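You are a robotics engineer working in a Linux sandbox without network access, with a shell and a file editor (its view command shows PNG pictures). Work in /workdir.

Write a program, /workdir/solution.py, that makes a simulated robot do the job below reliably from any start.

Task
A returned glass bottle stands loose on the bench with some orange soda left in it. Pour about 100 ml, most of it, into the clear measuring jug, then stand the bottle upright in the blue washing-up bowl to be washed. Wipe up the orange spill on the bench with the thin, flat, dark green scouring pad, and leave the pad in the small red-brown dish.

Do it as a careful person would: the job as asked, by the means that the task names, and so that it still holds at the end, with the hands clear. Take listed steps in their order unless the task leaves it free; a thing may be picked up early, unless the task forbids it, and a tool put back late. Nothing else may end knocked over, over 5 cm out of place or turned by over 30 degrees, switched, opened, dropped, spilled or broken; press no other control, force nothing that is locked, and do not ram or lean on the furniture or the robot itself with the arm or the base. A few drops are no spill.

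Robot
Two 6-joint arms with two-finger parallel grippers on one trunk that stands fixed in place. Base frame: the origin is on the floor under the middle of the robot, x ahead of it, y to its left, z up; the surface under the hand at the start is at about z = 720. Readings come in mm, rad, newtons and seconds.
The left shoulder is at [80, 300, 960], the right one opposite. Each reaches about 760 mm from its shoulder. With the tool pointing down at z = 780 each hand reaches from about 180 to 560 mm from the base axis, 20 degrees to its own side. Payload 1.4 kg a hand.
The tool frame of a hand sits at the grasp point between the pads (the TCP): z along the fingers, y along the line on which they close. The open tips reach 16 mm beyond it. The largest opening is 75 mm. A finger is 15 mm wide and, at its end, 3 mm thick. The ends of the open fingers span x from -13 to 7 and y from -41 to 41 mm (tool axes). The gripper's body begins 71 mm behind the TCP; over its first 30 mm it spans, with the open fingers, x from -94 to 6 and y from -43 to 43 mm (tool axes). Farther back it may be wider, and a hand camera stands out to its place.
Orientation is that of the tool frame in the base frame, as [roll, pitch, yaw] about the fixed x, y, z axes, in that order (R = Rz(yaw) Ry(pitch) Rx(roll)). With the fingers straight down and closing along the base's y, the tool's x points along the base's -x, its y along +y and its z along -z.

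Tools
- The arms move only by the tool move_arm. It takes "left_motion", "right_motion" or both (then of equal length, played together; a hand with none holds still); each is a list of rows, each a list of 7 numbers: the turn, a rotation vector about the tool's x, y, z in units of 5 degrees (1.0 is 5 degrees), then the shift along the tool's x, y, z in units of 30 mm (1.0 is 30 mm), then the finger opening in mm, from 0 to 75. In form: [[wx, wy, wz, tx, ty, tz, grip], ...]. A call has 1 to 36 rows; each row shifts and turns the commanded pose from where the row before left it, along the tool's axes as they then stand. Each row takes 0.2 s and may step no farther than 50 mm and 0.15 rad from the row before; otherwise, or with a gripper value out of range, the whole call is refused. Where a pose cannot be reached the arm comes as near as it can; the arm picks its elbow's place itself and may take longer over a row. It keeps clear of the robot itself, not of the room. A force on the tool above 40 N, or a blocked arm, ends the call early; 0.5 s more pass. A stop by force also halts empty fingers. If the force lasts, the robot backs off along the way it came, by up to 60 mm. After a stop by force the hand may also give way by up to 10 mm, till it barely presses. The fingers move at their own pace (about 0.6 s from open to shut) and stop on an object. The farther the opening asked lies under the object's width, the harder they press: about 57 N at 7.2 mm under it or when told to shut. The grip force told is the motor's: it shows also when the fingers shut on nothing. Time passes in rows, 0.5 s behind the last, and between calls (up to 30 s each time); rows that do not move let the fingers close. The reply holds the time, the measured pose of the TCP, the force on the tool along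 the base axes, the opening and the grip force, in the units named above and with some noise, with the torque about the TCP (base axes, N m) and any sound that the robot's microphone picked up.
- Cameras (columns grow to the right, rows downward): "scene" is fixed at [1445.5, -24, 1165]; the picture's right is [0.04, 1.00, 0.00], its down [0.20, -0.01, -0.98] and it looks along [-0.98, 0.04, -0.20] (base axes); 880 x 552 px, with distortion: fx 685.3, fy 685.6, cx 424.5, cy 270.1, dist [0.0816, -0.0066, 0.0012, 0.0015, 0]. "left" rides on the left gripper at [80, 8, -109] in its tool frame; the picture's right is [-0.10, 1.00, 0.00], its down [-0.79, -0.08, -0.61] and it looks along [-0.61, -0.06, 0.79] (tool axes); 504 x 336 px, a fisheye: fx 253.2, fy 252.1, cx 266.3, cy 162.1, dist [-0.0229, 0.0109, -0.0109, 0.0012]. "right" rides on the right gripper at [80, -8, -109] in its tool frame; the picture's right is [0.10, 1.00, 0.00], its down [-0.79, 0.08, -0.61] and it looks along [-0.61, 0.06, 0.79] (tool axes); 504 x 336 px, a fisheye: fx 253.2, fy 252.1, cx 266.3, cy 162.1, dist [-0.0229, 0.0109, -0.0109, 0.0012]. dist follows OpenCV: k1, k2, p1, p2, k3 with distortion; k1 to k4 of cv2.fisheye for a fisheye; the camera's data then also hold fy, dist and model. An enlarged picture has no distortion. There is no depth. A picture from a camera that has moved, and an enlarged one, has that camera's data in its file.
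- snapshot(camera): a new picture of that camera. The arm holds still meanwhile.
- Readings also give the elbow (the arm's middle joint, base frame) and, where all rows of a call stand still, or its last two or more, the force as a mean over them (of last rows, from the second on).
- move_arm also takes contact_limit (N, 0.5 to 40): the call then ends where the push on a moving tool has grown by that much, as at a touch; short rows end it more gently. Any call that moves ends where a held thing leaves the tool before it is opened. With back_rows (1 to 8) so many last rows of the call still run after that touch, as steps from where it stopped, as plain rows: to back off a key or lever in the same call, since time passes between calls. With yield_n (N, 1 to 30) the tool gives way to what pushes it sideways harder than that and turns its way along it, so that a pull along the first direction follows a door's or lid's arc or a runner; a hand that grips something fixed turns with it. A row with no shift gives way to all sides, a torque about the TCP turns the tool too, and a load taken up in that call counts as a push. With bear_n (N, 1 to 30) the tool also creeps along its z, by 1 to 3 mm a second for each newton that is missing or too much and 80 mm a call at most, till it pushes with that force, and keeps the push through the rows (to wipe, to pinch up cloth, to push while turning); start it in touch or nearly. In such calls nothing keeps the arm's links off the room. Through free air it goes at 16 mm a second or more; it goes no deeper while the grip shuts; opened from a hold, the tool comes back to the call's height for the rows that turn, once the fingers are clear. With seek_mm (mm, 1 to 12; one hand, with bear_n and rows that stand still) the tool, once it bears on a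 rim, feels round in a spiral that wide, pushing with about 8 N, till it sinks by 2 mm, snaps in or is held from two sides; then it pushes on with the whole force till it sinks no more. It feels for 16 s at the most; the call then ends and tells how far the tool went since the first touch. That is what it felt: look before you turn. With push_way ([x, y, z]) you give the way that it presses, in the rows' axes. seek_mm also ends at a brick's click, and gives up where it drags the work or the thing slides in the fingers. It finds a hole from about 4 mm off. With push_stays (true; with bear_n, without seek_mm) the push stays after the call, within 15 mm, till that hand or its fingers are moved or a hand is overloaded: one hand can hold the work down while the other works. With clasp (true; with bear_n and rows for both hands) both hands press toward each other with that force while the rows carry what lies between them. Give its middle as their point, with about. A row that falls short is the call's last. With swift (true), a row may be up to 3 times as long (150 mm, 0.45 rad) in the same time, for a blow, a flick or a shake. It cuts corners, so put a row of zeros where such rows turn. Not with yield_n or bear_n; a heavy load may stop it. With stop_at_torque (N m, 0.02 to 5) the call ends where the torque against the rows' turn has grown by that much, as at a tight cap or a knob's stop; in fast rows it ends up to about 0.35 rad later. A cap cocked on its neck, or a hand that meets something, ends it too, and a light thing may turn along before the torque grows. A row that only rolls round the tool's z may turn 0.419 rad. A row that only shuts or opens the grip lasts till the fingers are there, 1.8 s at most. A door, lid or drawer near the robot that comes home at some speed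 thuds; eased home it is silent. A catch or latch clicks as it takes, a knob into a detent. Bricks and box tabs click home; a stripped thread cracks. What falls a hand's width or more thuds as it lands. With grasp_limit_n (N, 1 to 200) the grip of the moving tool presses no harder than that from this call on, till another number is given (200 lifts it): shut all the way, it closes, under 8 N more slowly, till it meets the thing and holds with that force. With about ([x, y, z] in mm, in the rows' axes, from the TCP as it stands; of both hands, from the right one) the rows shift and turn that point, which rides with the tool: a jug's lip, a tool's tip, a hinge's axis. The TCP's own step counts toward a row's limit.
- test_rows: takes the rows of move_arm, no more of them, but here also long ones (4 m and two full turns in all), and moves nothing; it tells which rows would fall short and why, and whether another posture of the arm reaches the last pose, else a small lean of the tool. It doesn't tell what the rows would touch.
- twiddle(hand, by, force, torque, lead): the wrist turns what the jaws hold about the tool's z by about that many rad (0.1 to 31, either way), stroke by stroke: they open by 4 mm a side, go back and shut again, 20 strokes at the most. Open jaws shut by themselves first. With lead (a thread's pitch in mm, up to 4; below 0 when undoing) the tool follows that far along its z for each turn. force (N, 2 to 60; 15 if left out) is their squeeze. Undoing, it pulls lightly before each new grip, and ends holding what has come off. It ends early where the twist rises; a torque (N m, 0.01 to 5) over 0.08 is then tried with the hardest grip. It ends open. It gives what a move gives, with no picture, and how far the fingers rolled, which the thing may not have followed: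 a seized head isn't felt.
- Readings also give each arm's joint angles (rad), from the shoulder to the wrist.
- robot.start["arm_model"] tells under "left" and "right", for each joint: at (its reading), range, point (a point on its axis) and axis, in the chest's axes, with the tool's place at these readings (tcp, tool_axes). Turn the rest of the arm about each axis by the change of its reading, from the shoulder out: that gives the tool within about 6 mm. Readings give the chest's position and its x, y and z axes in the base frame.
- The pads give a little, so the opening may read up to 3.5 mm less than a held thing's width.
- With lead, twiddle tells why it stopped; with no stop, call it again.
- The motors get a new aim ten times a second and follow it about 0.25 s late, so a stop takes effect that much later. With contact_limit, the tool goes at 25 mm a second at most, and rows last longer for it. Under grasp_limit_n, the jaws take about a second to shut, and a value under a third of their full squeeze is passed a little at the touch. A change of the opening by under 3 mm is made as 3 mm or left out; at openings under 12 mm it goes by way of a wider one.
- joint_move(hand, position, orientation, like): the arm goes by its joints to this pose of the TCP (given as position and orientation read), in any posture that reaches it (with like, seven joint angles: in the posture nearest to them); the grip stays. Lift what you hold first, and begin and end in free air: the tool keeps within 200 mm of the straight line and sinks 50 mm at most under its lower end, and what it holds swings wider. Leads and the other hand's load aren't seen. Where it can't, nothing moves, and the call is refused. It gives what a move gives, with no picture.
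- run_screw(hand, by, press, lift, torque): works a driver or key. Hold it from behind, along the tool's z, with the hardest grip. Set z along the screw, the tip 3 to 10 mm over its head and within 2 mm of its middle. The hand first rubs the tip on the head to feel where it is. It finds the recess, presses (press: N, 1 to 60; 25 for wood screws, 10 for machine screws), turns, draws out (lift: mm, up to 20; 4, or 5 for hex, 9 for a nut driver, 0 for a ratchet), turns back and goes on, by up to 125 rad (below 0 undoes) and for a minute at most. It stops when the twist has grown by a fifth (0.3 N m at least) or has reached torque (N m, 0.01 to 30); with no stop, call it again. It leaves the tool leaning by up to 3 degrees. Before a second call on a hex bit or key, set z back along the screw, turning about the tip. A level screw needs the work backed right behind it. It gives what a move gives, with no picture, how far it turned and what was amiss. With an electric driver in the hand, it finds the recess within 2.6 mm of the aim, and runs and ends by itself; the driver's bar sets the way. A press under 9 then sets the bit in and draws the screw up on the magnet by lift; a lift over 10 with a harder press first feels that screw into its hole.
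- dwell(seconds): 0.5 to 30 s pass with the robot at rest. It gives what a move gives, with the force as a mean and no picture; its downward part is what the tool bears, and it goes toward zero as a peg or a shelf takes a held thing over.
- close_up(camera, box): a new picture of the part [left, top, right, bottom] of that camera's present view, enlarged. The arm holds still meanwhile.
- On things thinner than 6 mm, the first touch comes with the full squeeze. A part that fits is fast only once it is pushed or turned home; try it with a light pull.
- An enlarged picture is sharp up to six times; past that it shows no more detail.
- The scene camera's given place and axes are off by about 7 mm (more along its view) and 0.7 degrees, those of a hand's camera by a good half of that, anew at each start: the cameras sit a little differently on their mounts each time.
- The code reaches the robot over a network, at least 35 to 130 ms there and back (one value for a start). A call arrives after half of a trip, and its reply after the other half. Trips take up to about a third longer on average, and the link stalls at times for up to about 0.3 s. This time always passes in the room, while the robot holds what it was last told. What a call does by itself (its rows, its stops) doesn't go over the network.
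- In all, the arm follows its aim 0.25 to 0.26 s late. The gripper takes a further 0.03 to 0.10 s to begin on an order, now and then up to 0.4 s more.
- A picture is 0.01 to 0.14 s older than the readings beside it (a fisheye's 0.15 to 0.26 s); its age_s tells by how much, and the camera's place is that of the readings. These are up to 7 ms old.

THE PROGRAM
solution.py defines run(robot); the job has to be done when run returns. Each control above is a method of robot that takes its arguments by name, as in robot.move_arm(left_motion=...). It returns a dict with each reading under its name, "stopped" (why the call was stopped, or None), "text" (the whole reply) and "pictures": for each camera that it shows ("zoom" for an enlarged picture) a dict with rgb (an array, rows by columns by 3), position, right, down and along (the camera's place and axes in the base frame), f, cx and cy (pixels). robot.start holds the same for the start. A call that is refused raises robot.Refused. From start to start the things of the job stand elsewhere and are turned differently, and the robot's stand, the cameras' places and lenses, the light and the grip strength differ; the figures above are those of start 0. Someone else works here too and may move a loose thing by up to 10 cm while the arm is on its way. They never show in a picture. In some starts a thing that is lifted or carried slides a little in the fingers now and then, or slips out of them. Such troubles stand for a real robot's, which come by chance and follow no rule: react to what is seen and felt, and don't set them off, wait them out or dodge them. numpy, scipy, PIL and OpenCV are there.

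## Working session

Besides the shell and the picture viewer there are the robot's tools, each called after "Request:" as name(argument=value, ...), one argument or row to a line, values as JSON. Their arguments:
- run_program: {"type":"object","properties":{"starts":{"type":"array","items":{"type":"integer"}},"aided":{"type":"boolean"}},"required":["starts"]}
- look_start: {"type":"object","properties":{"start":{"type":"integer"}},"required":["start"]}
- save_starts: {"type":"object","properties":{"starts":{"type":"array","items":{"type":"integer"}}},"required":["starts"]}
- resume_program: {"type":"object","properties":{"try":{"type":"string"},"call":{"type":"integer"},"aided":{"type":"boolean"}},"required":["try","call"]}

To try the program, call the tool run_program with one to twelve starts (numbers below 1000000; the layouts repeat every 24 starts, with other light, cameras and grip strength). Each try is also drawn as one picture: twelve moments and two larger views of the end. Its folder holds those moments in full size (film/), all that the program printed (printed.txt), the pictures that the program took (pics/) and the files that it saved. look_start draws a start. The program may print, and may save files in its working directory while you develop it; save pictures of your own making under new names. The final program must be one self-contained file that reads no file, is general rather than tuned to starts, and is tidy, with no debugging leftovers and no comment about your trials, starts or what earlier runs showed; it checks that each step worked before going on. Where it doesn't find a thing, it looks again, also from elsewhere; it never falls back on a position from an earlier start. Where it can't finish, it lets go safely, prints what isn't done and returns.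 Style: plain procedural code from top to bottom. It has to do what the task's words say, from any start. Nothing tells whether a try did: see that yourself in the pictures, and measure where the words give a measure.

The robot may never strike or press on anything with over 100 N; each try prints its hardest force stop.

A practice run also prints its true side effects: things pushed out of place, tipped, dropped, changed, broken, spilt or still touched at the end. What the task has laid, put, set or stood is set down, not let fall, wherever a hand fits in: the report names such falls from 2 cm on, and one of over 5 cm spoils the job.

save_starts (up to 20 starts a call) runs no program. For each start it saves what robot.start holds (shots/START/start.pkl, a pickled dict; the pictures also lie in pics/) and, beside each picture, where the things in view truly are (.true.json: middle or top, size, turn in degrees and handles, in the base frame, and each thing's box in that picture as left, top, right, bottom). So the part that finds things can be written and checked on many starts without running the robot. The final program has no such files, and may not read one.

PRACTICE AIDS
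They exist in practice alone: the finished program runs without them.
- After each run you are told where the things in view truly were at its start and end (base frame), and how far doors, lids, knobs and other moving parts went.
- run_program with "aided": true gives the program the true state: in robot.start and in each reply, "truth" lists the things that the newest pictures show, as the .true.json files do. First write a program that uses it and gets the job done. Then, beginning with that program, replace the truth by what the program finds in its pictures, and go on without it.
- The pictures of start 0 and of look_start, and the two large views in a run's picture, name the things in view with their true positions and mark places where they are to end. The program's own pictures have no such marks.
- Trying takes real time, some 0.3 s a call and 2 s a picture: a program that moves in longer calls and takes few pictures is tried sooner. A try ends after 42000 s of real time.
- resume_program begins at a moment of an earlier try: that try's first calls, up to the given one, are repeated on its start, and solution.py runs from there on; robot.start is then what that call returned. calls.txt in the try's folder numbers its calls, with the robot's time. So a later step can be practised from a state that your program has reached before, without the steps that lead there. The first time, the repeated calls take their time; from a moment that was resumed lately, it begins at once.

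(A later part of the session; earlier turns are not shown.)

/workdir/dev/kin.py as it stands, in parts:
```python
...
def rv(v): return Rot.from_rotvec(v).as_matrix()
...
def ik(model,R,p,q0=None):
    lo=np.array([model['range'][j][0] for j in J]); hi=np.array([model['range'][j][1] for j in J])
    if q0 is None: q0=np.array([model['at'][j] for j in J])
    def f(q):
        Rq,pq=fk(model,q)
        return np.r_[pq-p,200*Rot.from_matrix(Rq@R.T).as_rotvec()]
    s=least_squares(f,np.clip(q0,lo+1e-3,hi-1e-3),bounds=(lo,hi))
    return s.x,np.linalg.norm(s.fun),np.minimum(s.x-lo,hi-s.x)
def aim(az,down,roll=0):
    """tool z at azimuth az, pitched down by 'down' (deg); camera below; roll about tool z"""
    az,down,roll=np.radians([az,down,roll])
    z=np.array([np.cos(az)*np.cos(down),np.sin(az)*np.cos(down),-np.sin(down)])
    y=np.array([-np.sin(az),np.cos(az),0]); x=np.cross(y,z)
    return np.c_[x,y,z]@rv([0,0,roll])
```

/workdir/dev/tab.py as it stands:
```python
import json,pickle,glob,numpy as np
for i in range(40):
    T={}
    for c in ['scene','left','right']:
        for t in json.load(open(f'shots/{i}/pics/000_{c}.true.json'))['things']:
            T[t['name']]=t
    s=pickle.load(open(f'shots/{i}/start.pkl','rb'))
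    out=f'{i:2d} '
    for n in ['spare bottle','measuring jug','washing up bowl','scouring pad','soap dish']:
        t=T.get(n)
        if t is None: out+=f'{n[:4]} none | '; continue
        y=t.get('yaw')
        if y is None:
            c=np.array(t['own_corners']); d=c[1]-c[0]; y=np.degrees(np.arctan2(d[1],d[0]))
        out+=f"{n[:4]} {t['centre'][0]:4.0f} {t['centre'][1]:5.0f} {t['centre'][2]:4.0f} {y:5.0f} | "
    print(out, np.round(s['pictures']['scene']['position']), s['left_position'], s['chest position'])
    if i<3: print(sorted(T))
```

```bash
cd /workdir
cat > dev/base.py <<'E'
import numpy as np, pickle, sys, os
from scipy.spatial.transform import Rotation as Rot
sys.path.insert(0,'/workdir/dev')
from kin import *
np.set_printoptions(precision=2,suppress=True,linewidth=150)
S={}
def pose(hand,r=None):
    r=r or S['last']
    return Rot.from_euler('xyz',r[hand+'_orientation']).as_matrix(), np.array(r[hand+'_position'],float)
def init(robot):
    S['robot']=robot; S['last']=robot.start; S['n']=0
    S['cmd']={h:pose(h) for h in ('left','right')}
    S['grip']={h:(75 if robot.start[h+'_grip_width']>70 else 0) for h in ('left','right')}
    S['model']=robot.start.get('arm_model')
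def rows_to(hand,ways,step=25,turn=0.1,grip=None):
    R0,p0=S['cmd'][hand]; rows=[]; poses=[]
    g=S['grip'][hand] if grip is None else grip
    for R1,p1 in ways:
        p1=np.array(p1,float)
        w=Rot.from_matrix(R0.T@R1).as_rotvec()
        n=max(1,int(np.ceil(max(np.linalg.norm(p1-p0)/step,np.linalg.norm(w)/turn))))
        Ra,pa=R0,p0
        for k in range(1,n+1):
            Rb=R0@rv(w*k/n); pb=p0+(p1-p0)*k/n
            rows.append([*(np.degrees(w/n)/5),*(Ra.T@(pb-pa)/30),g]); poses.append((Rb,pb))
            Ra,pa=Rb,pb
        R0,p0=R1,p1
    return [[float(x) for x in r] for r in rows],poses
def go(hand,ways,step=25,turn=0.1,grip=None,still=0,**kw):
    rows,poses=rows_to(hand,ways,step,turn,grip)
    if grip is not None: S['grip'][hand]=grip
    rows+= [[0,0,0,0,0,0,S['grip'][hand]]]*still; poses+=[poses[-1]]*still
    for i in range(0,len(rows),36):
        r=S['robot'].move_arm(**{hand+'_motion':rows[i:i+36]},**kw); S['last']=r
        S['cmd'][hand]=poses[min(i+36,len(rows))-1]
        if r['stopped']:
            print('STOP',r['stopped']); S['cmd'][hand]=pose(hand); break
    R,p=pose(hand)
    extra=[l for l in r['text'].split('\n') if not any(l.startswith(a) for a in ('left_','right_','time','chest','left joints','right joints','truth'))]
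    print(f"t={r['time']} {hand} p={p} dp={p-poses[-1][1]} dR={np.degrees(Rot.from_matrix(R@poses[-1][0].T).as_rotvec())} F={r[hand+'_ft_force']} w={r[hand+'_grip_width']} gf={r[hand+'_finger_force']}",[e[:200] for e in extra])
    return r
def keep(r,name):
    S['n']+=1
    pickle.dump({k:v for k,v in r.items()},open(f"v{S['n']:02d}_{name}.pkl",'wb'))
    return r
def snap(cam,name=''):
    return keep(S['robot'].snapshot(camera=cam),cam+name)
def zoom(cam,box,name=''):
    return keep(S['robot'].close_up(camera=cam,box=[int(b) for b in box]),'z'+cam+name)
def truth(name):
    for t in S['robot'].start['truth']:
        if t['name']==name: return t
def project(pic,P):
    P=np.atleast_2d(P)-pic['position']
    c=np.stack([P@pic['right'],P@pic['down'],P@pic['along']],-1)
    m=pic.get('model'); d=pic.get('dist')
    if m=='fisheye':
        rr=np.hypot(c[...,0],c[...,1])+1e-9; th=np.arctan2(rr,c[...,2])
        k=th*(1+d[0]*th**2+d[1]*th**4+d[2]*th**6+d[3]*th**8)/rr
        x,y=c[...,0]*k,c[...,1]*k
    else:
        x,y=c[...,0]/c[...,2],c[...,1]/c[...,2]
        if m=='radial':
            r2=x*x+y*y; k=1+d[0]*r2+d[1]*r2*r2
            x,y=x*k+2*d[2]*x*y+d[3]*(r2+2*x*x),y*k+d[2]*(r2+2*y*y)+2*d[3]*x*y
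    return np.stack([pic['f']*x+pic['cx'],pic.get('fy',pic['f'])*y+pic['cy']],-1)
def jug_axis(t):
    a=np.radians(t['yaw']); return np.array(t['centre'][:2])-26.5*np.array([np.cos(a),np.sin(a)])
E
cat > solution.py <<'E'
import sys; sys.path.insert(0,'/workdir/dev')
from base import *
def run(robot):
    init(robot)
    b=np.array(truth('spare bottle')['centre']); j=jug_axis(truth('measuring jug'))
    r=zoom('scene',[470,210,600,410]); print({k:(v if k!='rgb' else v.shape) for k,v in r['pictures']['zoom'].items()})
    zoom('scene',[300,370,480,552])
    # left: look at bottle from a pre-grasp
    go('left',[(aim(0,90),[400,300,980]),(aim(-27,60),[400,220,1020])])
    snap('left')
    go('left',[(aim(-27,80),[400,220,1020])])
    snap('left')
    go('right',[(aim(0,90),[400,-300,980]),(aim(25,60),[520,-150,980])])
    r=snap('right')
    go('right',[(aim(25,75),[540,-100,950])])
    r=snap('right')
    uv=project(r['pictures']['right'],[*j,800])[0]; print(uv)
    r=zoom('right',[max(0,uv[0]-90),max(0,uv[1]-70),min(504,uv[0]+90),min(336,uv[1]+70)]); print({k:(v if k!='rgb' else v.shape) for k,v in r['pictures']['zoom'].items()})
    go('right',[(aim(25,75,-90),[540,-150,950])])
    r=snap('right')
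E
```

```text
(no output)
```

Request:
run_program(
  starts=[21],
  aided=true,
)

```text
start 21: the program ran to its end; ended at 13 s after 13 calls; force stops 0; side effects: none; picture: runs/004_start21/film.png
truly, at the start (base frame, mm): spare bottle middle [424.0, 119.0, 834.0], turned 91.0 degrees; measuring jug middle [710.0, -3.0, 792.0], turned -45.0 degrees; washing up bowl middle [806.0, 240.0, 795.0], turned -45.0 degrees; scouring pad middle [689.0, -175.0, 723.0], its own corners [[714.0, -99.0, 723.0], [614.0, -174.0, 723.0], [663.0, -248.0, 725.0], [762.0, -173.0, 723.0]], 100% lying open; soap dish middle [426.0, -258.0, 735.0], turned 109.0 degrees; clean bottle middle [388.0, -455.0, 842.0], turned 83.0 degrees; clean bottle middle [325.0, -489.0, 842.0], turned -36.0 degrees; clean bottle middle [421.0, -518.0, 842.0], turned 111.0 degrees; marble opener middle [258.0, -428.0, 729.0], turned -176.0 degrees; clean bottle middle [359.0, -550.0, 842.0], turned -13.0 degrees; clean bottle middle [454.0, -578.0, 842.0], turned 124.0 degrees; clean bottle middle [394.0, -612.0, 842.0], turned -57.0 degrees; clean bottle middle [487.0, -637.0, 842.0], turned 122.0 degrees; clean bottle middle [331.0, -644.0, 842.0], turned -65.0 degrees; clean bottle crate middle [379.0, -658.0, 895.0], turned -61.0 degrees; clean bottle middle [425.0, -672.0, 842.0], turned -14.0 degrees
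truly, at the end (base frame, mm): spare bottle middle [424.0, 119.0, 834.0], turned 91.0 degrees; measuring jug middle [710.0, -3.0, 792.0], turned -45.0 degrees; washing up bowl middle [806.0, 240.0, 795.0], turned -45.0 degrees; scouring pad middle [689.0, -175.0, 723.0], its own corners [[714.0, -99.0, 723.0], [614.0, -174.0, 723.0], [663.0, -248.0, 725.0], [762.0, -173.0, 723.0]], 100% lying open; soap dish middle [426.0, -258.0, 735.0], turned 109.0 degrees; clean bottle middle [388.0, -455.0, 842.0], turned 83.0 degrees; clean bottle middle [421.0, -518.0, 842.0], turned 111.0 degrees; clean bottle middle [325.0, -489.0, 842.0], turned -36.0 degrees; marble opener middle [258.0, -428.0, 729.0], turned -176.0 degrees; clean bottle middle [454.0, -578.0, 842.0], turned 124.0 degrees; clean bottle middle [359.0, -550.0, 842.0], turned -13.0 degrees
{'position': array([1425.3,  132.5, 1309.8]), 'right': array([-0.13,  0.99,  0.  ]), 'down': array([ 0.38,  0.05, -0.93]), 'along': array([-0.92, -0.12, -0.38]), 'f': 2036.7, 'cx': 137.6, 'cy': 165.1, 'age_s': 0.031, 'rgb': (548, 880, 3)}
t=3.2 left p=[ 402.   221.9 1017.8] dp=[ 2.   1.9 -2.2] dR=[0.24 0.88 0.57] F=[1.4, 0.1, 1.4] w=75.1 gf=0.1 []
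t=4.7 left p=[ 398.7  219.9 1021. ] dp=[-1.3 -0.1  1. ] dR=[-0.63 -0.16 -0.11] F=[-6.0, 1.6, -4.6] w=75.1 gf=0.0 []
t=8.0 right p=[ 519.2 -151.2  982.9] dp=[-0.8 -1.2  2.9] dR=[ 0.11 -0.29 -0.51] F=[4.5, 1.4, 1.7] w=75.1 gf=0.1 []
t=9.3 right p=[ 538.1 -110.3  967.5] dp=[ -1.9 -10.3  17.5] dR=[ 2.69 -5.27  0.25] F=[-7.7, -3.5, -1.0] w=75.1 gf=0.0 ["right hand out of reach, approached as far as the arm can: row 3 (row 3: the arm can't take that pose from this posture; short by 14.0 mm and 0.052 rad)"]
[288.68 133.75]
{'position': array([ 437.7, -166. , 1042.3]), 'right': array([-0.51,  0.86, -0.03]), 'down': array([0.44, 0.29, 0.85]), 'along': array([ 0.74,  0.42, -0.52]), 'f': 630.4, 'cx': 185.0, 'cy': 338.2, 'age_s': 0.234, 'rgb': (504, 504, 3)}
t=13.3 right p=[ 535.  -160.8  948.1] dp=[ -5.  -10.8  -1.9] dR=[ 1.05 -2.28 -0.32] F=[7.4, 3.2, 2.0] w=75.1 gf=0.1 []
```

```bash
cd /workdir; cat > dev/mont.py <<'E'
import sys,pickle,glob,cv2,numpy as np,os
def load(f):
    if f.endswith('.pkl'):
        r=pickle.load(open(f,'rb')); p=list(r['pictures'].values())[0] if 'pictures' in r else r
        return np.ascontiguousarray(p['rgb'][...,::-1])
    return cv2.imread(f)
def mont(ims,names=None,cols=3,w=504,out='/workdir/dev/m.png'):
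    rows=[]
    ims=[cv2.resize(i,(w,int(i.shape[0]*w/i.shape[1])),interpolation=cv2.INTER_AREA if i.shape[1]>w else cv2.INTER_CUBIC) for i in ims]
    if names:
        for i,n in zip(ims,names): cv2.putText(i,n,(4,14),0,0.45,(0,255,255),1)
    for k in range(0,len(ims),cols):
        rr=ims[k:k+cols]; h=max(i.shape[0] for i in rr)
        row=np.zeros((h,w*cols,3),np.uint8)
        for n,i in enumerate(rr): row[:i.shape[0],n*w:n*w+w]=i
        rows.append(row)
    cv2.imwrite(out,np.vstack(rows))
if __name__=='__main__':
    cols,w=int(sys.argv[1]),int(sys.argv[2]); fs=sys.argv[3:]
    mont([load(f) for f in fs],[os.path.basename(os.path.dirname(f))[-10:]+'/'+os.path.basename(f)[:-4] for f in fs],cols,w)
E
ls runs/004_start21 runs/004_start21/pics; python3 dev/mont.py 2 760 runs/004_start21/v0[1-6]*.pkl
```

```text
runs/004_start21:
calls.txt
film
film.png
pics
printed.txt
solution.py
v01_zscene.pkl
v02_zscene.pkl
v03_left.pkl
v04_left.pkl
v05_right.pkl
v06_right.pkl
v07_zright.pkl
v08_right.pkl

runs/004_start21/pics:
000_left.json
000_left.png
000_right.json
000_right.png
000_scene.json
000_scene.png
001_zoom.json
001_zoom.png
002_zoom.json
002_zoom.png
004_left.json
004_left.png
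006_left.json
006_left.png
009_right.json
009_right.png
011_right.json
011_right.png
012_zoom.json
012_zoom.png
015_right.json
015_right.png
```

View /workdir/dev/m.png

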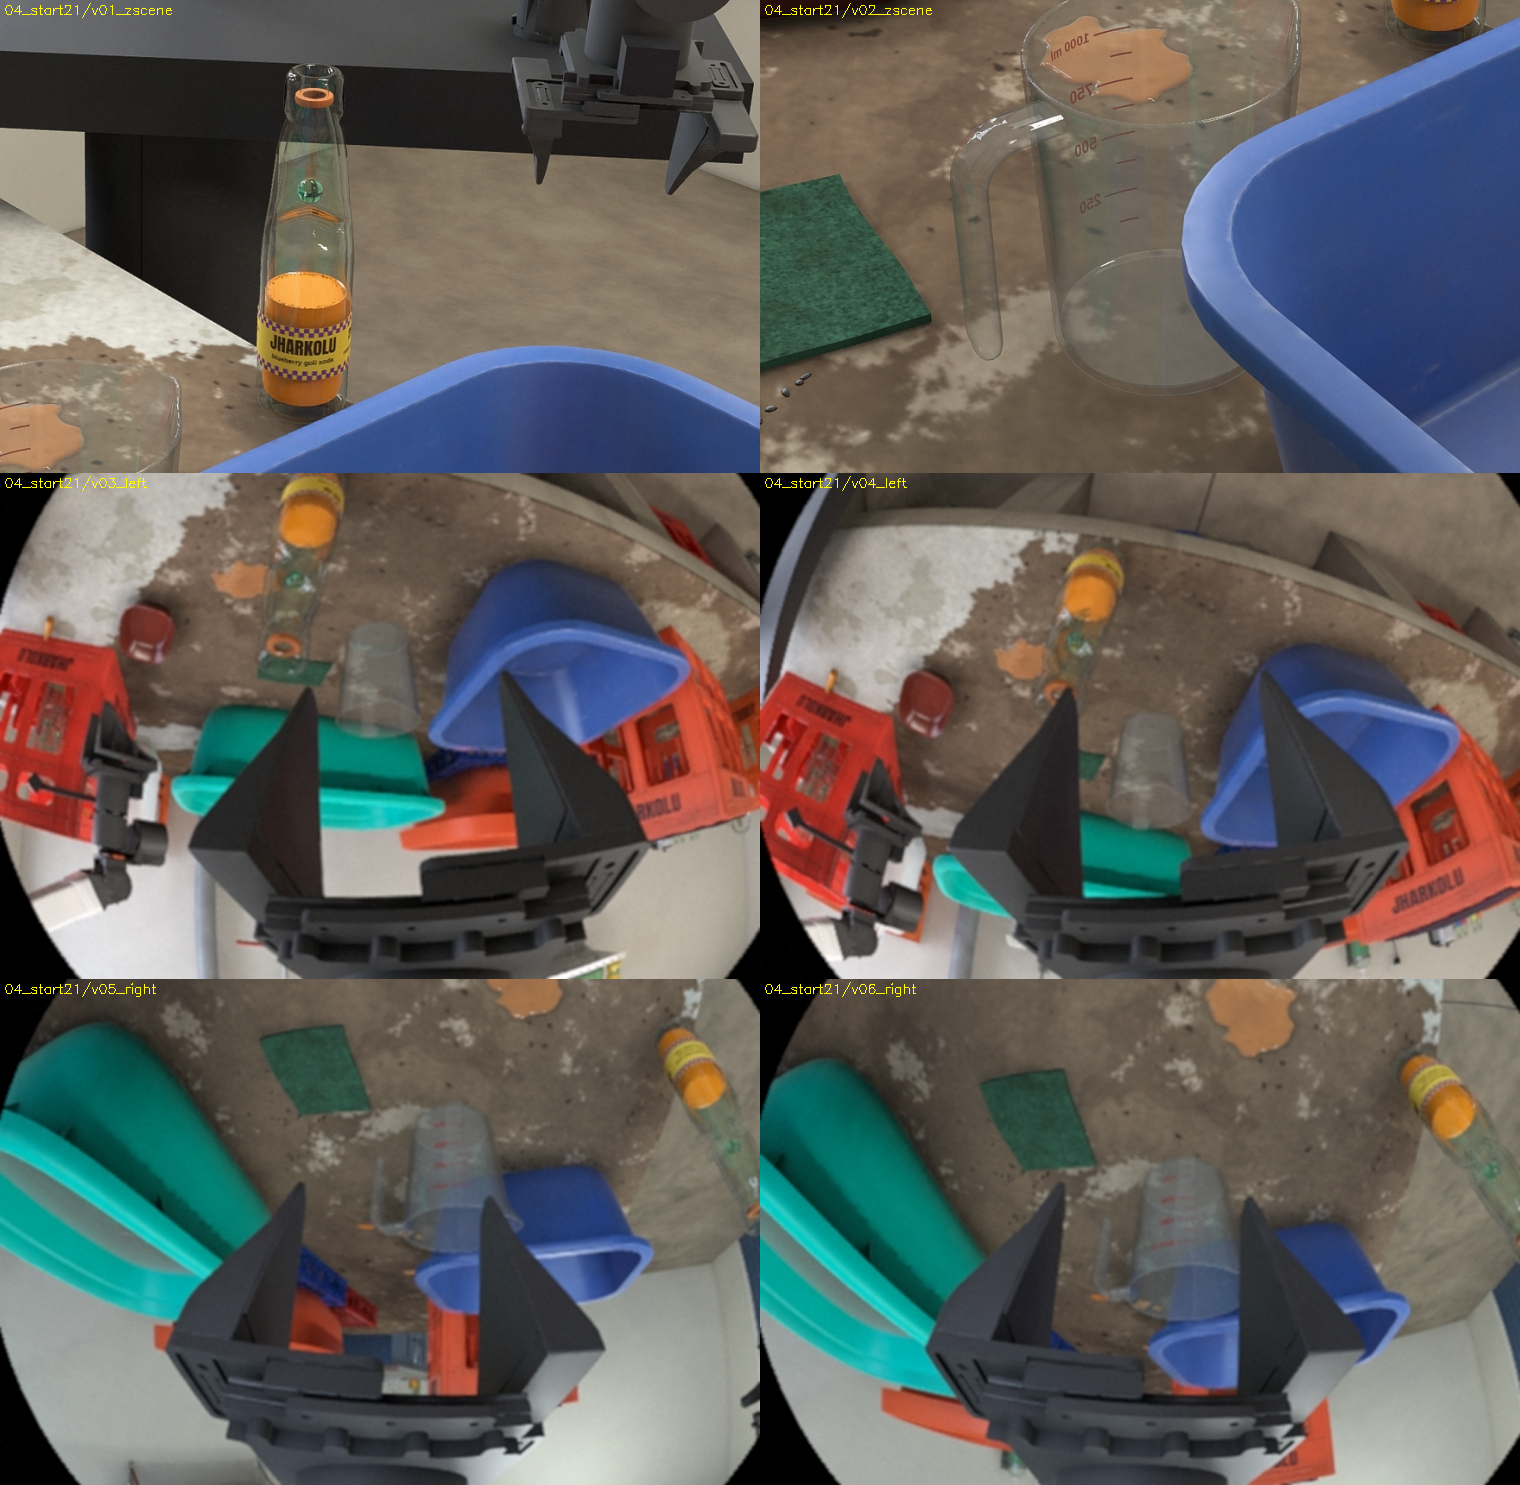

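```bash
cd /workdir; python3 dev/mont.py 2 700 runs/004_start21/v0[78]*.pkl
```

```text
(no output)
```

View /workdir/dev/m.png

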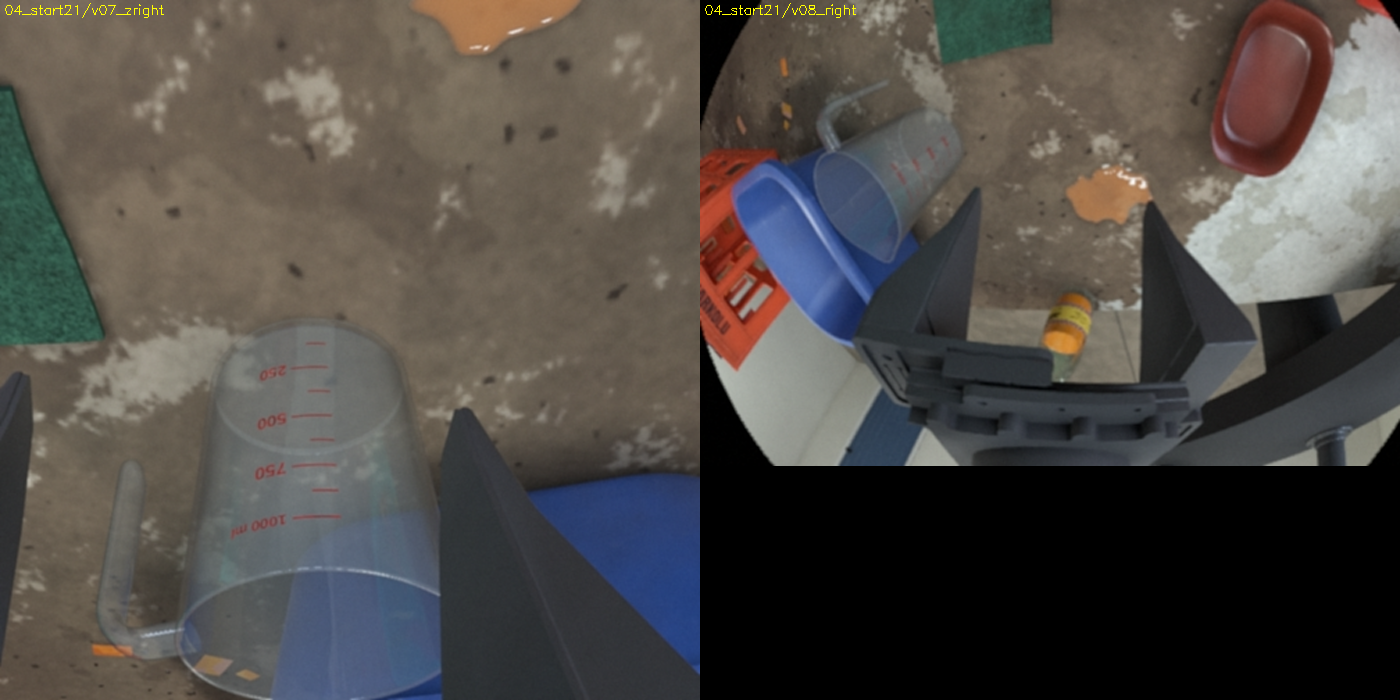

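```bash
cd /workdir; cat > dev/t2.py <<'E'
import pickle,sys; sys.path.insert(0,'/workdir/dev')
from kin import *
s=pickle.load(open('/workdir/shots/0/start.pkl','rb')); M=s['arm_model']
np.set_printoptions(precision=2,suppress=True,linewidth=170)
phi=22; h=130
def pour(az,th,mouth):
    a=np.array([np.cos(np.radians(az)),np.sin(np.radians(az)),0]); T=rv(a*np.radians(th))
    return T@aim(az,phi), mouth-h*T@[0,0,1]
for j in [(691,-55),(613,-54),(691,86),(597,-45)]:
  for az in [-60,-45,-30,-15]:
    q=None; out=''
    for th in [60,85,100]:
        R,p=pour(az,th,np.array([*j,945.+(1-np.sin(np.radians(th)))*600]))
        q,e,m=ik(M['left'],R,p,q); out+=f' {q} {e:.0f} |'
    print(j,az,out)
print('bowl')
for p in [(771,205),(806,170),(806,311)]:
    for z in [820,990]:
        az=np.degrees(np.arctan2(p[1]-300,p[0]-60))
        for back in [0,30]:
            P=np.array([*p,z])-back*np.array([np.cos(np.radians(az)),np.sin(np.radians(az)),0])
            q,e,m=ik(M['left'],aim(az,phi),P); print(p,z,back,q,round(e))
print('observer')
for p in [(691,-55),(613,-54),(691,86)]:
    az=np.degrees(np.arctan2(p[1]+300,p[0]-60))
    for back in [130,180]:
      for dn in [35,45]:
        P=np.array([*p,760])-back*np.array([np.cos(np.radians(az)),np.sin(np.radians(az)),0])
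        q,e,m=ik(M['right'],aim(az,dn),P); print(p,back,dn,P,q,round(e))
E
python3 dev/t2.py
```

```text
(691, -55) -60  [ 0.37  1.46  0.24  0.03  1.24 -1.14] 18 | [ 0.36  1.6   0.24 -0.23  1.27 -1.5 ] 16 | [ 0.36  1.58  0.24 -0.31  1.27 -1.71] 16 |
(691, -55) -45  [ 0.41  1.32  0.49 -0.05  1.54 -1.09] 0 | [ 0.41  1.42  0.59 -0.41  1.58 -1.49] 0 | [ 0.41  1.41  0.6  -0.5   1.57 -1.73] 0 |
(691, -55) -30  [ 0.47  1.18  0.76 -0.18  1.85 -1.02] 0 | [ 0.46  1.31  0.84 -0.54  1.89 -1.48] 0 | [ 0.46  1.29  0.84 -0.63  1.89 -1.75] 0 |
(691, -55) -15  [ 0.53  1.17  0.78 -0.15  2.17 -0.95] 0 | [ 0.53  1.28  0.88 -0.55  2.22 -1.47] 0 | [ 0.53  1.28  0.88 -0.66  2.21 -1.78] 0 |
(613, -54) -60  [ 0.42  0.98  1.15 -0.37  1.28 -1.14] 0 | [ 0.41  1.14  1.18 -0.72  1.32 -1.5 ] 0 | [ 0.41  1.12  1.19 -0.81  1.31 -1.72] 0 |
(613, -54) -45  [ 0.47  0.89  1.33 -0.46  1.59 -1.08] 0 | [ 0.46  1.05  1.36 -0.81  1.63 -1.49] 0 | [ 0.46  1.04  1.36 -0.9   1.63 -1.74] 0 |
(613, -54) -30  [ 0.54  0.85  1.41 -0.48  1.91 -1.01] 0 | [ 0.53  1.01  1.45 -0.86  1.96 -1.48] 0 | [ 0.53  1.    1.45 -0.95  1.96 -1.76] 0 |
(613, -54) -15  [ 0.61  0.85  1.4  -0.43  2.24 -0.93] 0 | [ 0.6   1.01  1.46 -0.85  2.29 -1.46] 0 | [ 0.6   1.    1.45 -0.97  2.29 -1.79] 0 |
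(691, 86) -60  [ 0.14  1.19  0.73 -0.13  1.01 -1.2 ] 0 | [ 0.14  1.33  0.79 -0.51  1.04 -1.51] 0 | [ 0.14  1.32  0.79 -0.61  1.04 -1.69] 0 |
(691, 86) -45  [ 0.18  1.02  1.08 -0.33  1.31 -1.13] 0 | [ 0.18  1.17  1.12 -0.68  1.34 -1.5 ] 0 | [ 0.18  1.16  1.12 -0.77  1.34 -1.72] 0 |
(691, 86) -30  [ 0.23  0.93  1.26 -0.43  1.62 -1.07] 0 | [ 0.23  1.08  1.3  -0.78  1.66 -1.49] 0 | [ 0.23  1.07  1.3  -0.86  1.65 -1.74] 0 |
(691, 86) -15  [ 0.3   0.88  1.34 -0.45  1.94 -1.01] 0 | [ 0.29  1.04  1.39 -0.82  1.98 -1.48] 0 | [ 0.29  1.03  1.39 -0.91  1.98 -1.76] 0 |
(597, -45) -60  [ 0.41  0.91  1.3  -0.44  1.28 -1.14] 0 | [ 0.41  1.07  1.33 -0.79  1.31 -1.5 ] 0 | [ 0.41  1.05  1.33 -0.88  1.31 -1.72] 0 |
(597, -45) -45  [ 0.47  0.82  1.46 -0.52  1.59 -1.08] 0 | [ 0.46  0.99  1.49 -0.88  1.63 -1.49] 0 | [ 0.46  0.98  1.49 -0.96  1.63 -1.74] 0 |
(597, -45) -30  [ 0.54  0.78  1.53 -0.54  1.91 -1.01] 0 | [ 0.53  0.95  1.57 -0.92  1.96 -1.48] 0 | [ 0.53  0.94  1.57 -1.01  1.96 -1.76] 0 |
(597, -45) -15  [ 0.61  0.78  1.52 -0.49  2.24 -0.93] 0 | [ 0.6   0.95  1.58 -0.91  2.3  -1.46] 0 | [ 0.6   0.94  1.57 -1.03  2.29 -1.79] 0 |
bowl
(771, 205) 820 0 [ 0.13  1.28  0.87 -0.2   1.57 -0.  ] 0
(771, 205) 820 30 [ 0.13  1.14  1.17 -0.35  1.57 -0.  ] 0
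(771, 205) 990 0 [ 0.13  1.25  0.24  0.46  1.57 -0.  ] 0
(771, 205) 990 30 [ 0.13  0.91  0.9   0.14  1.57 -0.  ] 0
(806, 170) 820 0 [ 0.17  1.6   0.24  0.08  1.57 -0.  ] 13
(806, 170) 820 30 [ 0.17  1.35  0.73 -0.12  1.57 -0.  ] 0
(806, 170) 990 0 [ 0.17  1.31  0.24  0.32  1.57 -0.  ] 29
(806, 170) 990 30 [ 0.17  1.27  0.24  0.42  1.57 -0.  ] 7
(806, 311) 820 0 [-0.01  1.59  0.24  0.11  1.57 -0.  ] 3
(806, 311) 820 30 [-0.01  1.28  0.88 -0.2   1.57 -0.  ] 0
(806, 311) 990 0 [-0.01  1.29  0.24  0.36  1.57 -0.  ] 21
(806, 311) 990 30 [-0.01  1.2   0.35  0.41  1.57 -0.  ] 0
observer
(691, -55) 130 35 [ 569.81 -102.05  760.  ] [ 0.37  0.86  1.86 -0.54  1.57 -0.  ] 0
(691, -55) 130 45 [ 569.81 -102.05  760.  ] [ 0.37  0.87  1.68 -0.19  1.57 -0.  ] 0
(691, -55) 180 35 [ 523.2  -120.15  760.  ] [ 0.37  0.75  2.11 -0.68  1.57 -0.  ] 0
(691, -55) 180 45 [ 523.2  -120.15  760.  ] [ 0.37  0.74  1.95 -0.34  1.57 -0.  ] 0
(613, -54) 130 35 [ 494.22 -106.84  760.  ] [ 0.42  0.71  2.21 -0.74  1.57 -0.  ] 0
(613, -54) 130 45 [ 494.22 -106.84  760.  ] [ 0.42  0.69  2.06 -0.39  1.57 -0.  ] 0
(613, -54) 180 35 [ 448.54 -127.16  760.  ] [ 0.42  0.63  2.44 -0.88  1.57 -0.  ] 0
(613, -54) 180 45 [ 448.54 -127.16  760.  ] [ 0.42  0.58  2.3  -0.52  1.57 -0.  ] 0
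(691, 86) 130 35 [580.1   18.16 760.  ] [ 0.55  1.03  1.49 -0.33  1.57 -0.  ] 0
(691, 86) 130 45 [580.1   18.16 760.  ] [ 0.55  1.07  1.26  0.03  1.57 -0.  ] 0
(691, 86) 180 35 [537.45  -7.93 760.  ] [ 0.55  0.89  1.79 -0.5   1.57 -0.  ] 0
(691, 86) 180 45 [537.45  -7.93 760.  ] [ 0.55  0.9   1.6  -0.15  1.57 -0.  ] 0
```

```bash
cd /workdir; cat >> dev/base.py <<'E'
def unit(az): return np.array([np.cos(np.radians(az)),np.sin(np.radians(az)),0.])
def azim(hand,p): return np.degrees(np.arctan2(p[1]-(300 if hand=='left' else -300),p[0]-60))
UP=np.array([0,0,1.])
def tr(r,name):
    for t in r.get('truth',[]):
        if t['name']==name: return t
def zoom_at(cam,P,half,name=''):
    r=S['last']; R,p=pose(cam)
    pic=dict(S['robot'].start['pictures'][cam]) if cam in S['robot'].start['pictures'] else None
    m=S.setdefault('mount',{})
    pic=pickle.load(open('/workdir/shots/0/start.pkl','rb'))['pictures'][cam]
    s=1 if cam=='left' else -1
    pic.update(position=p+R@[80,8*s,-109],right=R@[-.1*s,1,0],down=R@[-.79,-.08*s,-.61],along=R@[-.61,-.06*s,.79])
    u,v=project(pic,P)[0]
    u=np.clip(u,half,504-half); v=np.clip(v,half,336-half)
    return zoom(cam,[u-half,v-half,u+half,v+half],name)
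E
cat > solution.py <<'E'
import sys; sys.path.insert(0,'/workdir/dev')
from base import *
def run(robot):
    init(robot)
    b=np.array(truth('spare bottle')['centre']); j=np.r_[jug_axis(truth('measuring jug')),720]
    az=azim('left',b); phi=20; hg=95
    G=np.array([b[0],b[1],720+hg]); R=aim(az,phi)
    go('left',[(aim(0,90),[380,300,950]),(aim(az,40),G-70*unit(az)+120*UP),(aim(az,25),G-55*unit(az)+50*UP)])
    snap('left')
    go('left',[(R,G)],step=12)
    snap('left'); zoom('scene',[440,210,640,410])
    go('left',[(R,G)],grip=0,still=4)
    snap('left')
    go('left',[(R,G+60*UP)],step=10,still=2)
    r=snap('left'); print(tr(r,'spare bottle'))
    zoom('scene',[440,180,640,380])
    go('left',[(R,G+180*UP)],step=20,still=2)
    r=snap('left'); print(tr(r,'spare bottle'))
    a2=azim('right',j); O=j-160*unit(a2)+45*UP
    go('right',[(aim(0,90),[400,-300,920]),(aim(a2,45),O+100*UP),(aim(a2,40),O)])
    snap('right')
    pa=-30; h=228-hg
    def pour(th,mouth):
        T=rv(unit(pa)*np.radians(th)); return T@aim(pa,phi), mouth-h*T@UP
    M=j+225*UP+10*unit(pa+90)
    R1,p1=pour(80,M)
    go('left',[(aim(pa,phi),[p1[0],p1[1],1000]),(pour(40,M)[0],[p1[0],p1[1],1000]),(pour(70,M)[0],[p1[0],p1[1],980])],step=15,turn=0.06,still=2)
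    r=snap('right'); print(tr(r,'spare bottle'))
    snap('scene')
E
```

```text
(no output)
```

Request:
run_program(
  starts=[21],
  aided=true,
)

```text
start 21: the program ran to its end; ended at 26 s after 18 calls; force stops 0; side effects: loose bottle is still touched; loose bottle does not stay where it was left; picture: runs/005_start21/film.png
truly, at the start (base frame, mm): spare bottle middle [424.0, 119.0, 834.0], turned 91.0 degrees; measuring jug middle [710.0, -3.0, 792.0], turned -45.0 degrees; washing up bowl middle [806.0, 240.0, 795.0], turned -45.0 degrees; scouring pad middle [689.0, -175.0, 723.0], its own corners [[714.0, -99.0, 723.0], [614.0, -174.0, 723.0], [663.0, -248.0, 725.0], [762.0, -173.0, 723.0]], 100% lying open; soap dish middle [426.0, -258.0, 735.0], turned 109.0 degrees; clean bottle middle [388.0, -455.0, 842.0], turned 83.0 degrees; clean bottle middle [325.0, -489.0, 842.0], turned -36.0 degrees; clean bottle middle [421.0, -518.0, 842.0], turned 111.0 degrees; marble opener middle [258.0, -428.0, 729.0], turned -176.0 degrees; clean bottle middle [359.0, -550.0, 842.0], turned -13.0 degrees; clean bottle middle [454.0, -578.0, 842.0], turned 124.0 degrees; clean bottle middle [394.0, -612.0, 842.0], turned -57.0 degrees; clean bottle middle [487.0, -637.0, 842.0], turned 122.0 degrees; clean bottle middle [331.0, -644.0, 842.0], turned -65.0 degrees; clean bottle crate middle [379.0, -658.0, 895.0], turned -61.0 degrees; clean bottle middle [425.0, -672.0, 842.0], turned -14.0 degrees
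truly, at the end (base frame, mm): spare bottle middle [694.0, 97.0, 871.0], turned 76.0 degrees; measuring jug middle [710.0, -5.0, 792.0], turned -45.0 degrees; washing up bowl middle [833.0, 254.0, 795.0], turned -42.0 degrees; scouring pad middle [689.0, -175.0, 723.0], its own corners [[714.0, -99.0, 723.0], [614.0, -174.0, 723.0], [663.0, -248.0, 725.0], [762.0, -173.0, 723.0]], 100% lying open; soap dish middle [426.0, -258.0, 735.0], turned 109.0 degrees; clean bottle middle [388.0, -455.0, 842.0], turned 83.0 degrees
t=3.8 left p=[376.3 142.4 867.4] dp=[ 1.55 -1.09  2.4 ] dR=[-0.22 -0.25  0.03] F=[-0.5, 1.2, 4.6] w=75.1 gf=0.1 []
t=5.9 left p=[421.5 120.6 814.9] dp=[-2.5  1.6 -0.1] dR=[0.23 0.63 0.14] F=[-2.1, 1.2, 0.4] w=75.1 gf=0.0 []
t=8.0 left p=[421.6 119.3 814.8] dp=[-2.4  0.3 -0.2] dR=[-0.03  0.32 -0.24] F=[-1.2, 0.2, 3.9] w=57.8 gf=56.5 []
t=10.2 left p=[403.3 129.  836.5] dp=[-20.7  10.  -38.5] dR=[ 3.61  7.47 -0.02] F=[1.9, -0.7, -8.4] w=57.8 gf=57.6 []
{'name': 'spare bottle', 'centre': [409.0, 129.0, 855.0], 'size': [59.0, 56.0, 228.0], 'yaw': 91.0, 'tilt': 8, 'foot_top_z': [736.0, 973.0]}
t=12.6 left p=[404.7 128.7 948. ] dp=[-19.3   9.7 -47. ] dR=[ 3.84  8.05 -0.13] F=[0.5, 0.2, -8.1] w=57.8 gf=56.7 []
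{'name': 'spare bottle', 'centre': [409.0, 129.0, 967.0], 'size': [59.0, 56.0, 228.0], 'yaw': 91.0, 'tilt': 9, 'foot_top_z': [848.0, 1085.0]}
t=16.9 right p=[551.  -56.4 773.3] dp=[ 2.84 -0.56  8.3 ] dR=[ 0.19 -0.25 -0.4 ] F=[-0.6, 0.1, 4.3] w=75.1 gf=0.2 []
STOP stopped in row 10 (left hand): the arm was blocked; the commanded pose is now the measured one
t=25.3 left p=[691.6 105.8 856.3] dp=[ -70.15  -32.03 -123.7 ] dR=[-35.95  45.18   3.87] F=[-0.1, -0.7, -2.9] w=57.8 gf=57.1 ['stops so far: 1', 'stopped in row 10 (left hand): the arm was blocked; the commanded pose is now the measured one']
{'name': 'spare bottle', 'centre': [694.0, 97.0, 871.0], 'size': [59.0, 56.0, 228.0], 'yaw': 76.0, 'tilt': 25, 'foot_top_z': [751.0, 991.0]}
```

```bash
cd /workdir; python3 dev/mont.py 3 600 runs/005_start21/v0[1234678]*.pkl runs/005_start21/v09*.pkl runs/005_start21/v10*.pkl
```

```text
(no output)
```

View /workdir/dev/m.png

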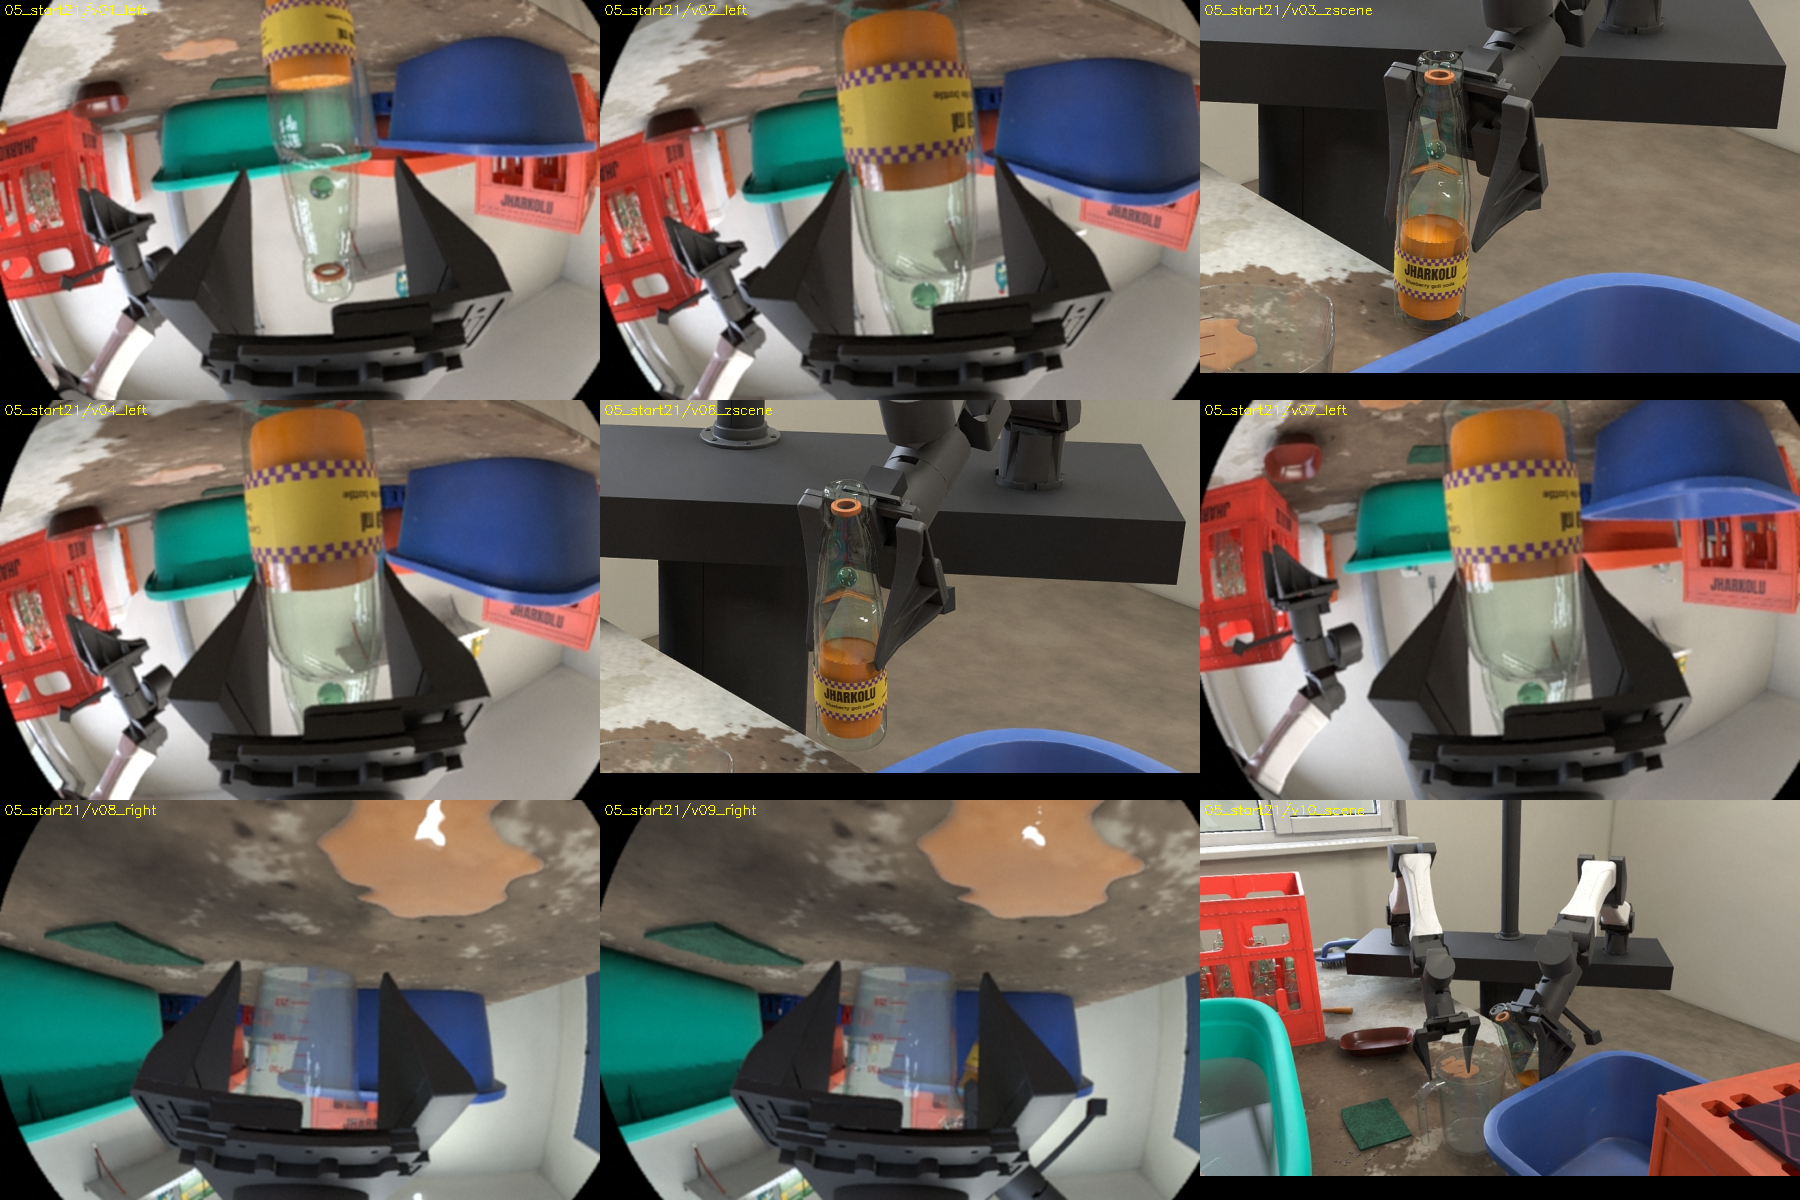

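```bash
cd /workdir; cat > dev/t3.py <<'E'
import pickle,sys; sys.path.insert(0,'/workdir/dev')
from base import *
s=pickle.load(open('/workdir/shots/21/start.pkl','rb')); M=s['arm_model']['left']
b=np.array([424,119.]); az=azim('left',b); R=aim(az,20)
def torques(M,q,P,F):
    out=[]
    R0,p0=fk(M,q); loc=R0.T@(P-p0)
    for k in range(6):
        d=np.zeros(6); d[k]=1e-5
        R1,p1=fk(M,q+d); out.append((p1+R1@loc-P)@F/1e-5/1000)
    return np.array(out)
for f,z in [('v04',815),('v05',875),('v07',995)]:
    import glob
    r=pickle.load(open(glob.glob(f'/workdir/runs/005_start21/{f}*')[0],'rb'))
    q=np.array(r['left_joint angles'])[J]; qc,_,_=ik(M,R,np.array([*b,z]),q)
    Rm,pm=fk(M,q)
    print(np.round(q-qc,3).tolist(),np.round(torques(M,q,pm,np.array([0,0,-1.])),3).tolist(),pm,r['left_position'],r['left_ft_force'],r['left_moment'])
E
python3 dev/t3.py
```

```text
Traceback (most recent call last):
  File "/workdir/dev/t3.py", line 15, in <module>
    q=np.array(r['left_joint angles'])[J]; qc,_,_=ik(M,R,np.array([*b,z]),q)
               ~^^^^^^^^^^^^^^^^^^^^^
KeyError: 'left_joint angles'
```

```bash
cd /workdir; python3 - <<'E'
s=open('dev/base.py').read()
s=s.replace("""    R,p=pose(hand)
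    extra=""","""    R,p=pose(hand)
    S.setdefault('log',[]).append((hand,poses[-1],{k:v for k,v in r.items() if k not in('pictures','text')}))
    pickle.dump(S['log'],open('log.pkl','wb'))
    extra=""")
s=s.replace("""pickle.dump({k:v for k,v in r.items()},""","""pickle.dump({**S['last'],**r},""")
s+='''
def torques(M,q,P,F):
    out=[]
    R0,p0=fk(M,q); loc=R0.T@(P-p0)
    for k in range(6):
        d=np.zeros(6); d[k]=1e-5
        R1,p1=fk(M,q+d); out.append((p1+R1@loc-P)@F/1e-5/1000)
    return np.array(out)
KP=np.array([80,80,80,10,10,10.])
def joints(hand): return np.array(S['last'][hand+'_joint angles'])[J]
def comp(hand,ways,W,com=np.zeros(3)):
    M=S['model'][hand]; q=joints(hand); out=[]
    for R,p in ways:
        q,e,_=ik(M,R,np.array(p,float),q)
        out.append(fk(M,q-torques(M,q,p+R@com,np.array([0,0,-W]))/KP))
    return out
'''
open('dev/base.py','w').write(s)
E
cat > solution.py <<'E'
import sys; sys.path.insert(0,'/workdir/dev')
from base import *
def run(robot):
    init(robot)
    b=np.array(truth('spare bottle')['centre']); j=np.r_[jug_axis(truth('measuring jug')),720]
    az=azim('left',b); phi=20; hg=95
    G=np.array([b[0],b[1],720+hg]); R=aim(az,phi)
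    go('left',[(aim(0,90),[380,300,950]),(aim(az,40),G-70*unit(az)+120*UP),(aim(az,25),G-55*unit(az)+50*UP)])
    go('left',[(R,G)],step=12)
    go('left',[(R,G)],grip=0,still=4)
    W=6
    def mv(ways,**k):
        r=go('left',comp('left',ways,W),still=2,**k); Rm,pm=pose('left')
        print('   err',pm-ways[-1][1],np.degrees(Rot.from_matrix(Rm@ways[-1][0].T).as_rotvec()),tr(r,'spare bottle'))
    mv([(R,G+60*UP)],step=10)
    mv([(R,G+180*UP)],step=15)
    mv([(R,G+140*UP)],step=15)
    pa=-30; h=228-hg
    P=np.array([560,150,1010.])
    for th in [0,20,40,60,70,60,40,0]:
        mv([(rv(unit(pa)*np.radians(th))@aim(pa,phi),P)],step=15,turn=0.06)
    mv([(aim(-5,40),np.array([720,220,1030.]))],step=15,turn=0.06)
    mv([(R,G+140*UP)],step=15,turn=0.06)
E
```

```text
(no output)
```

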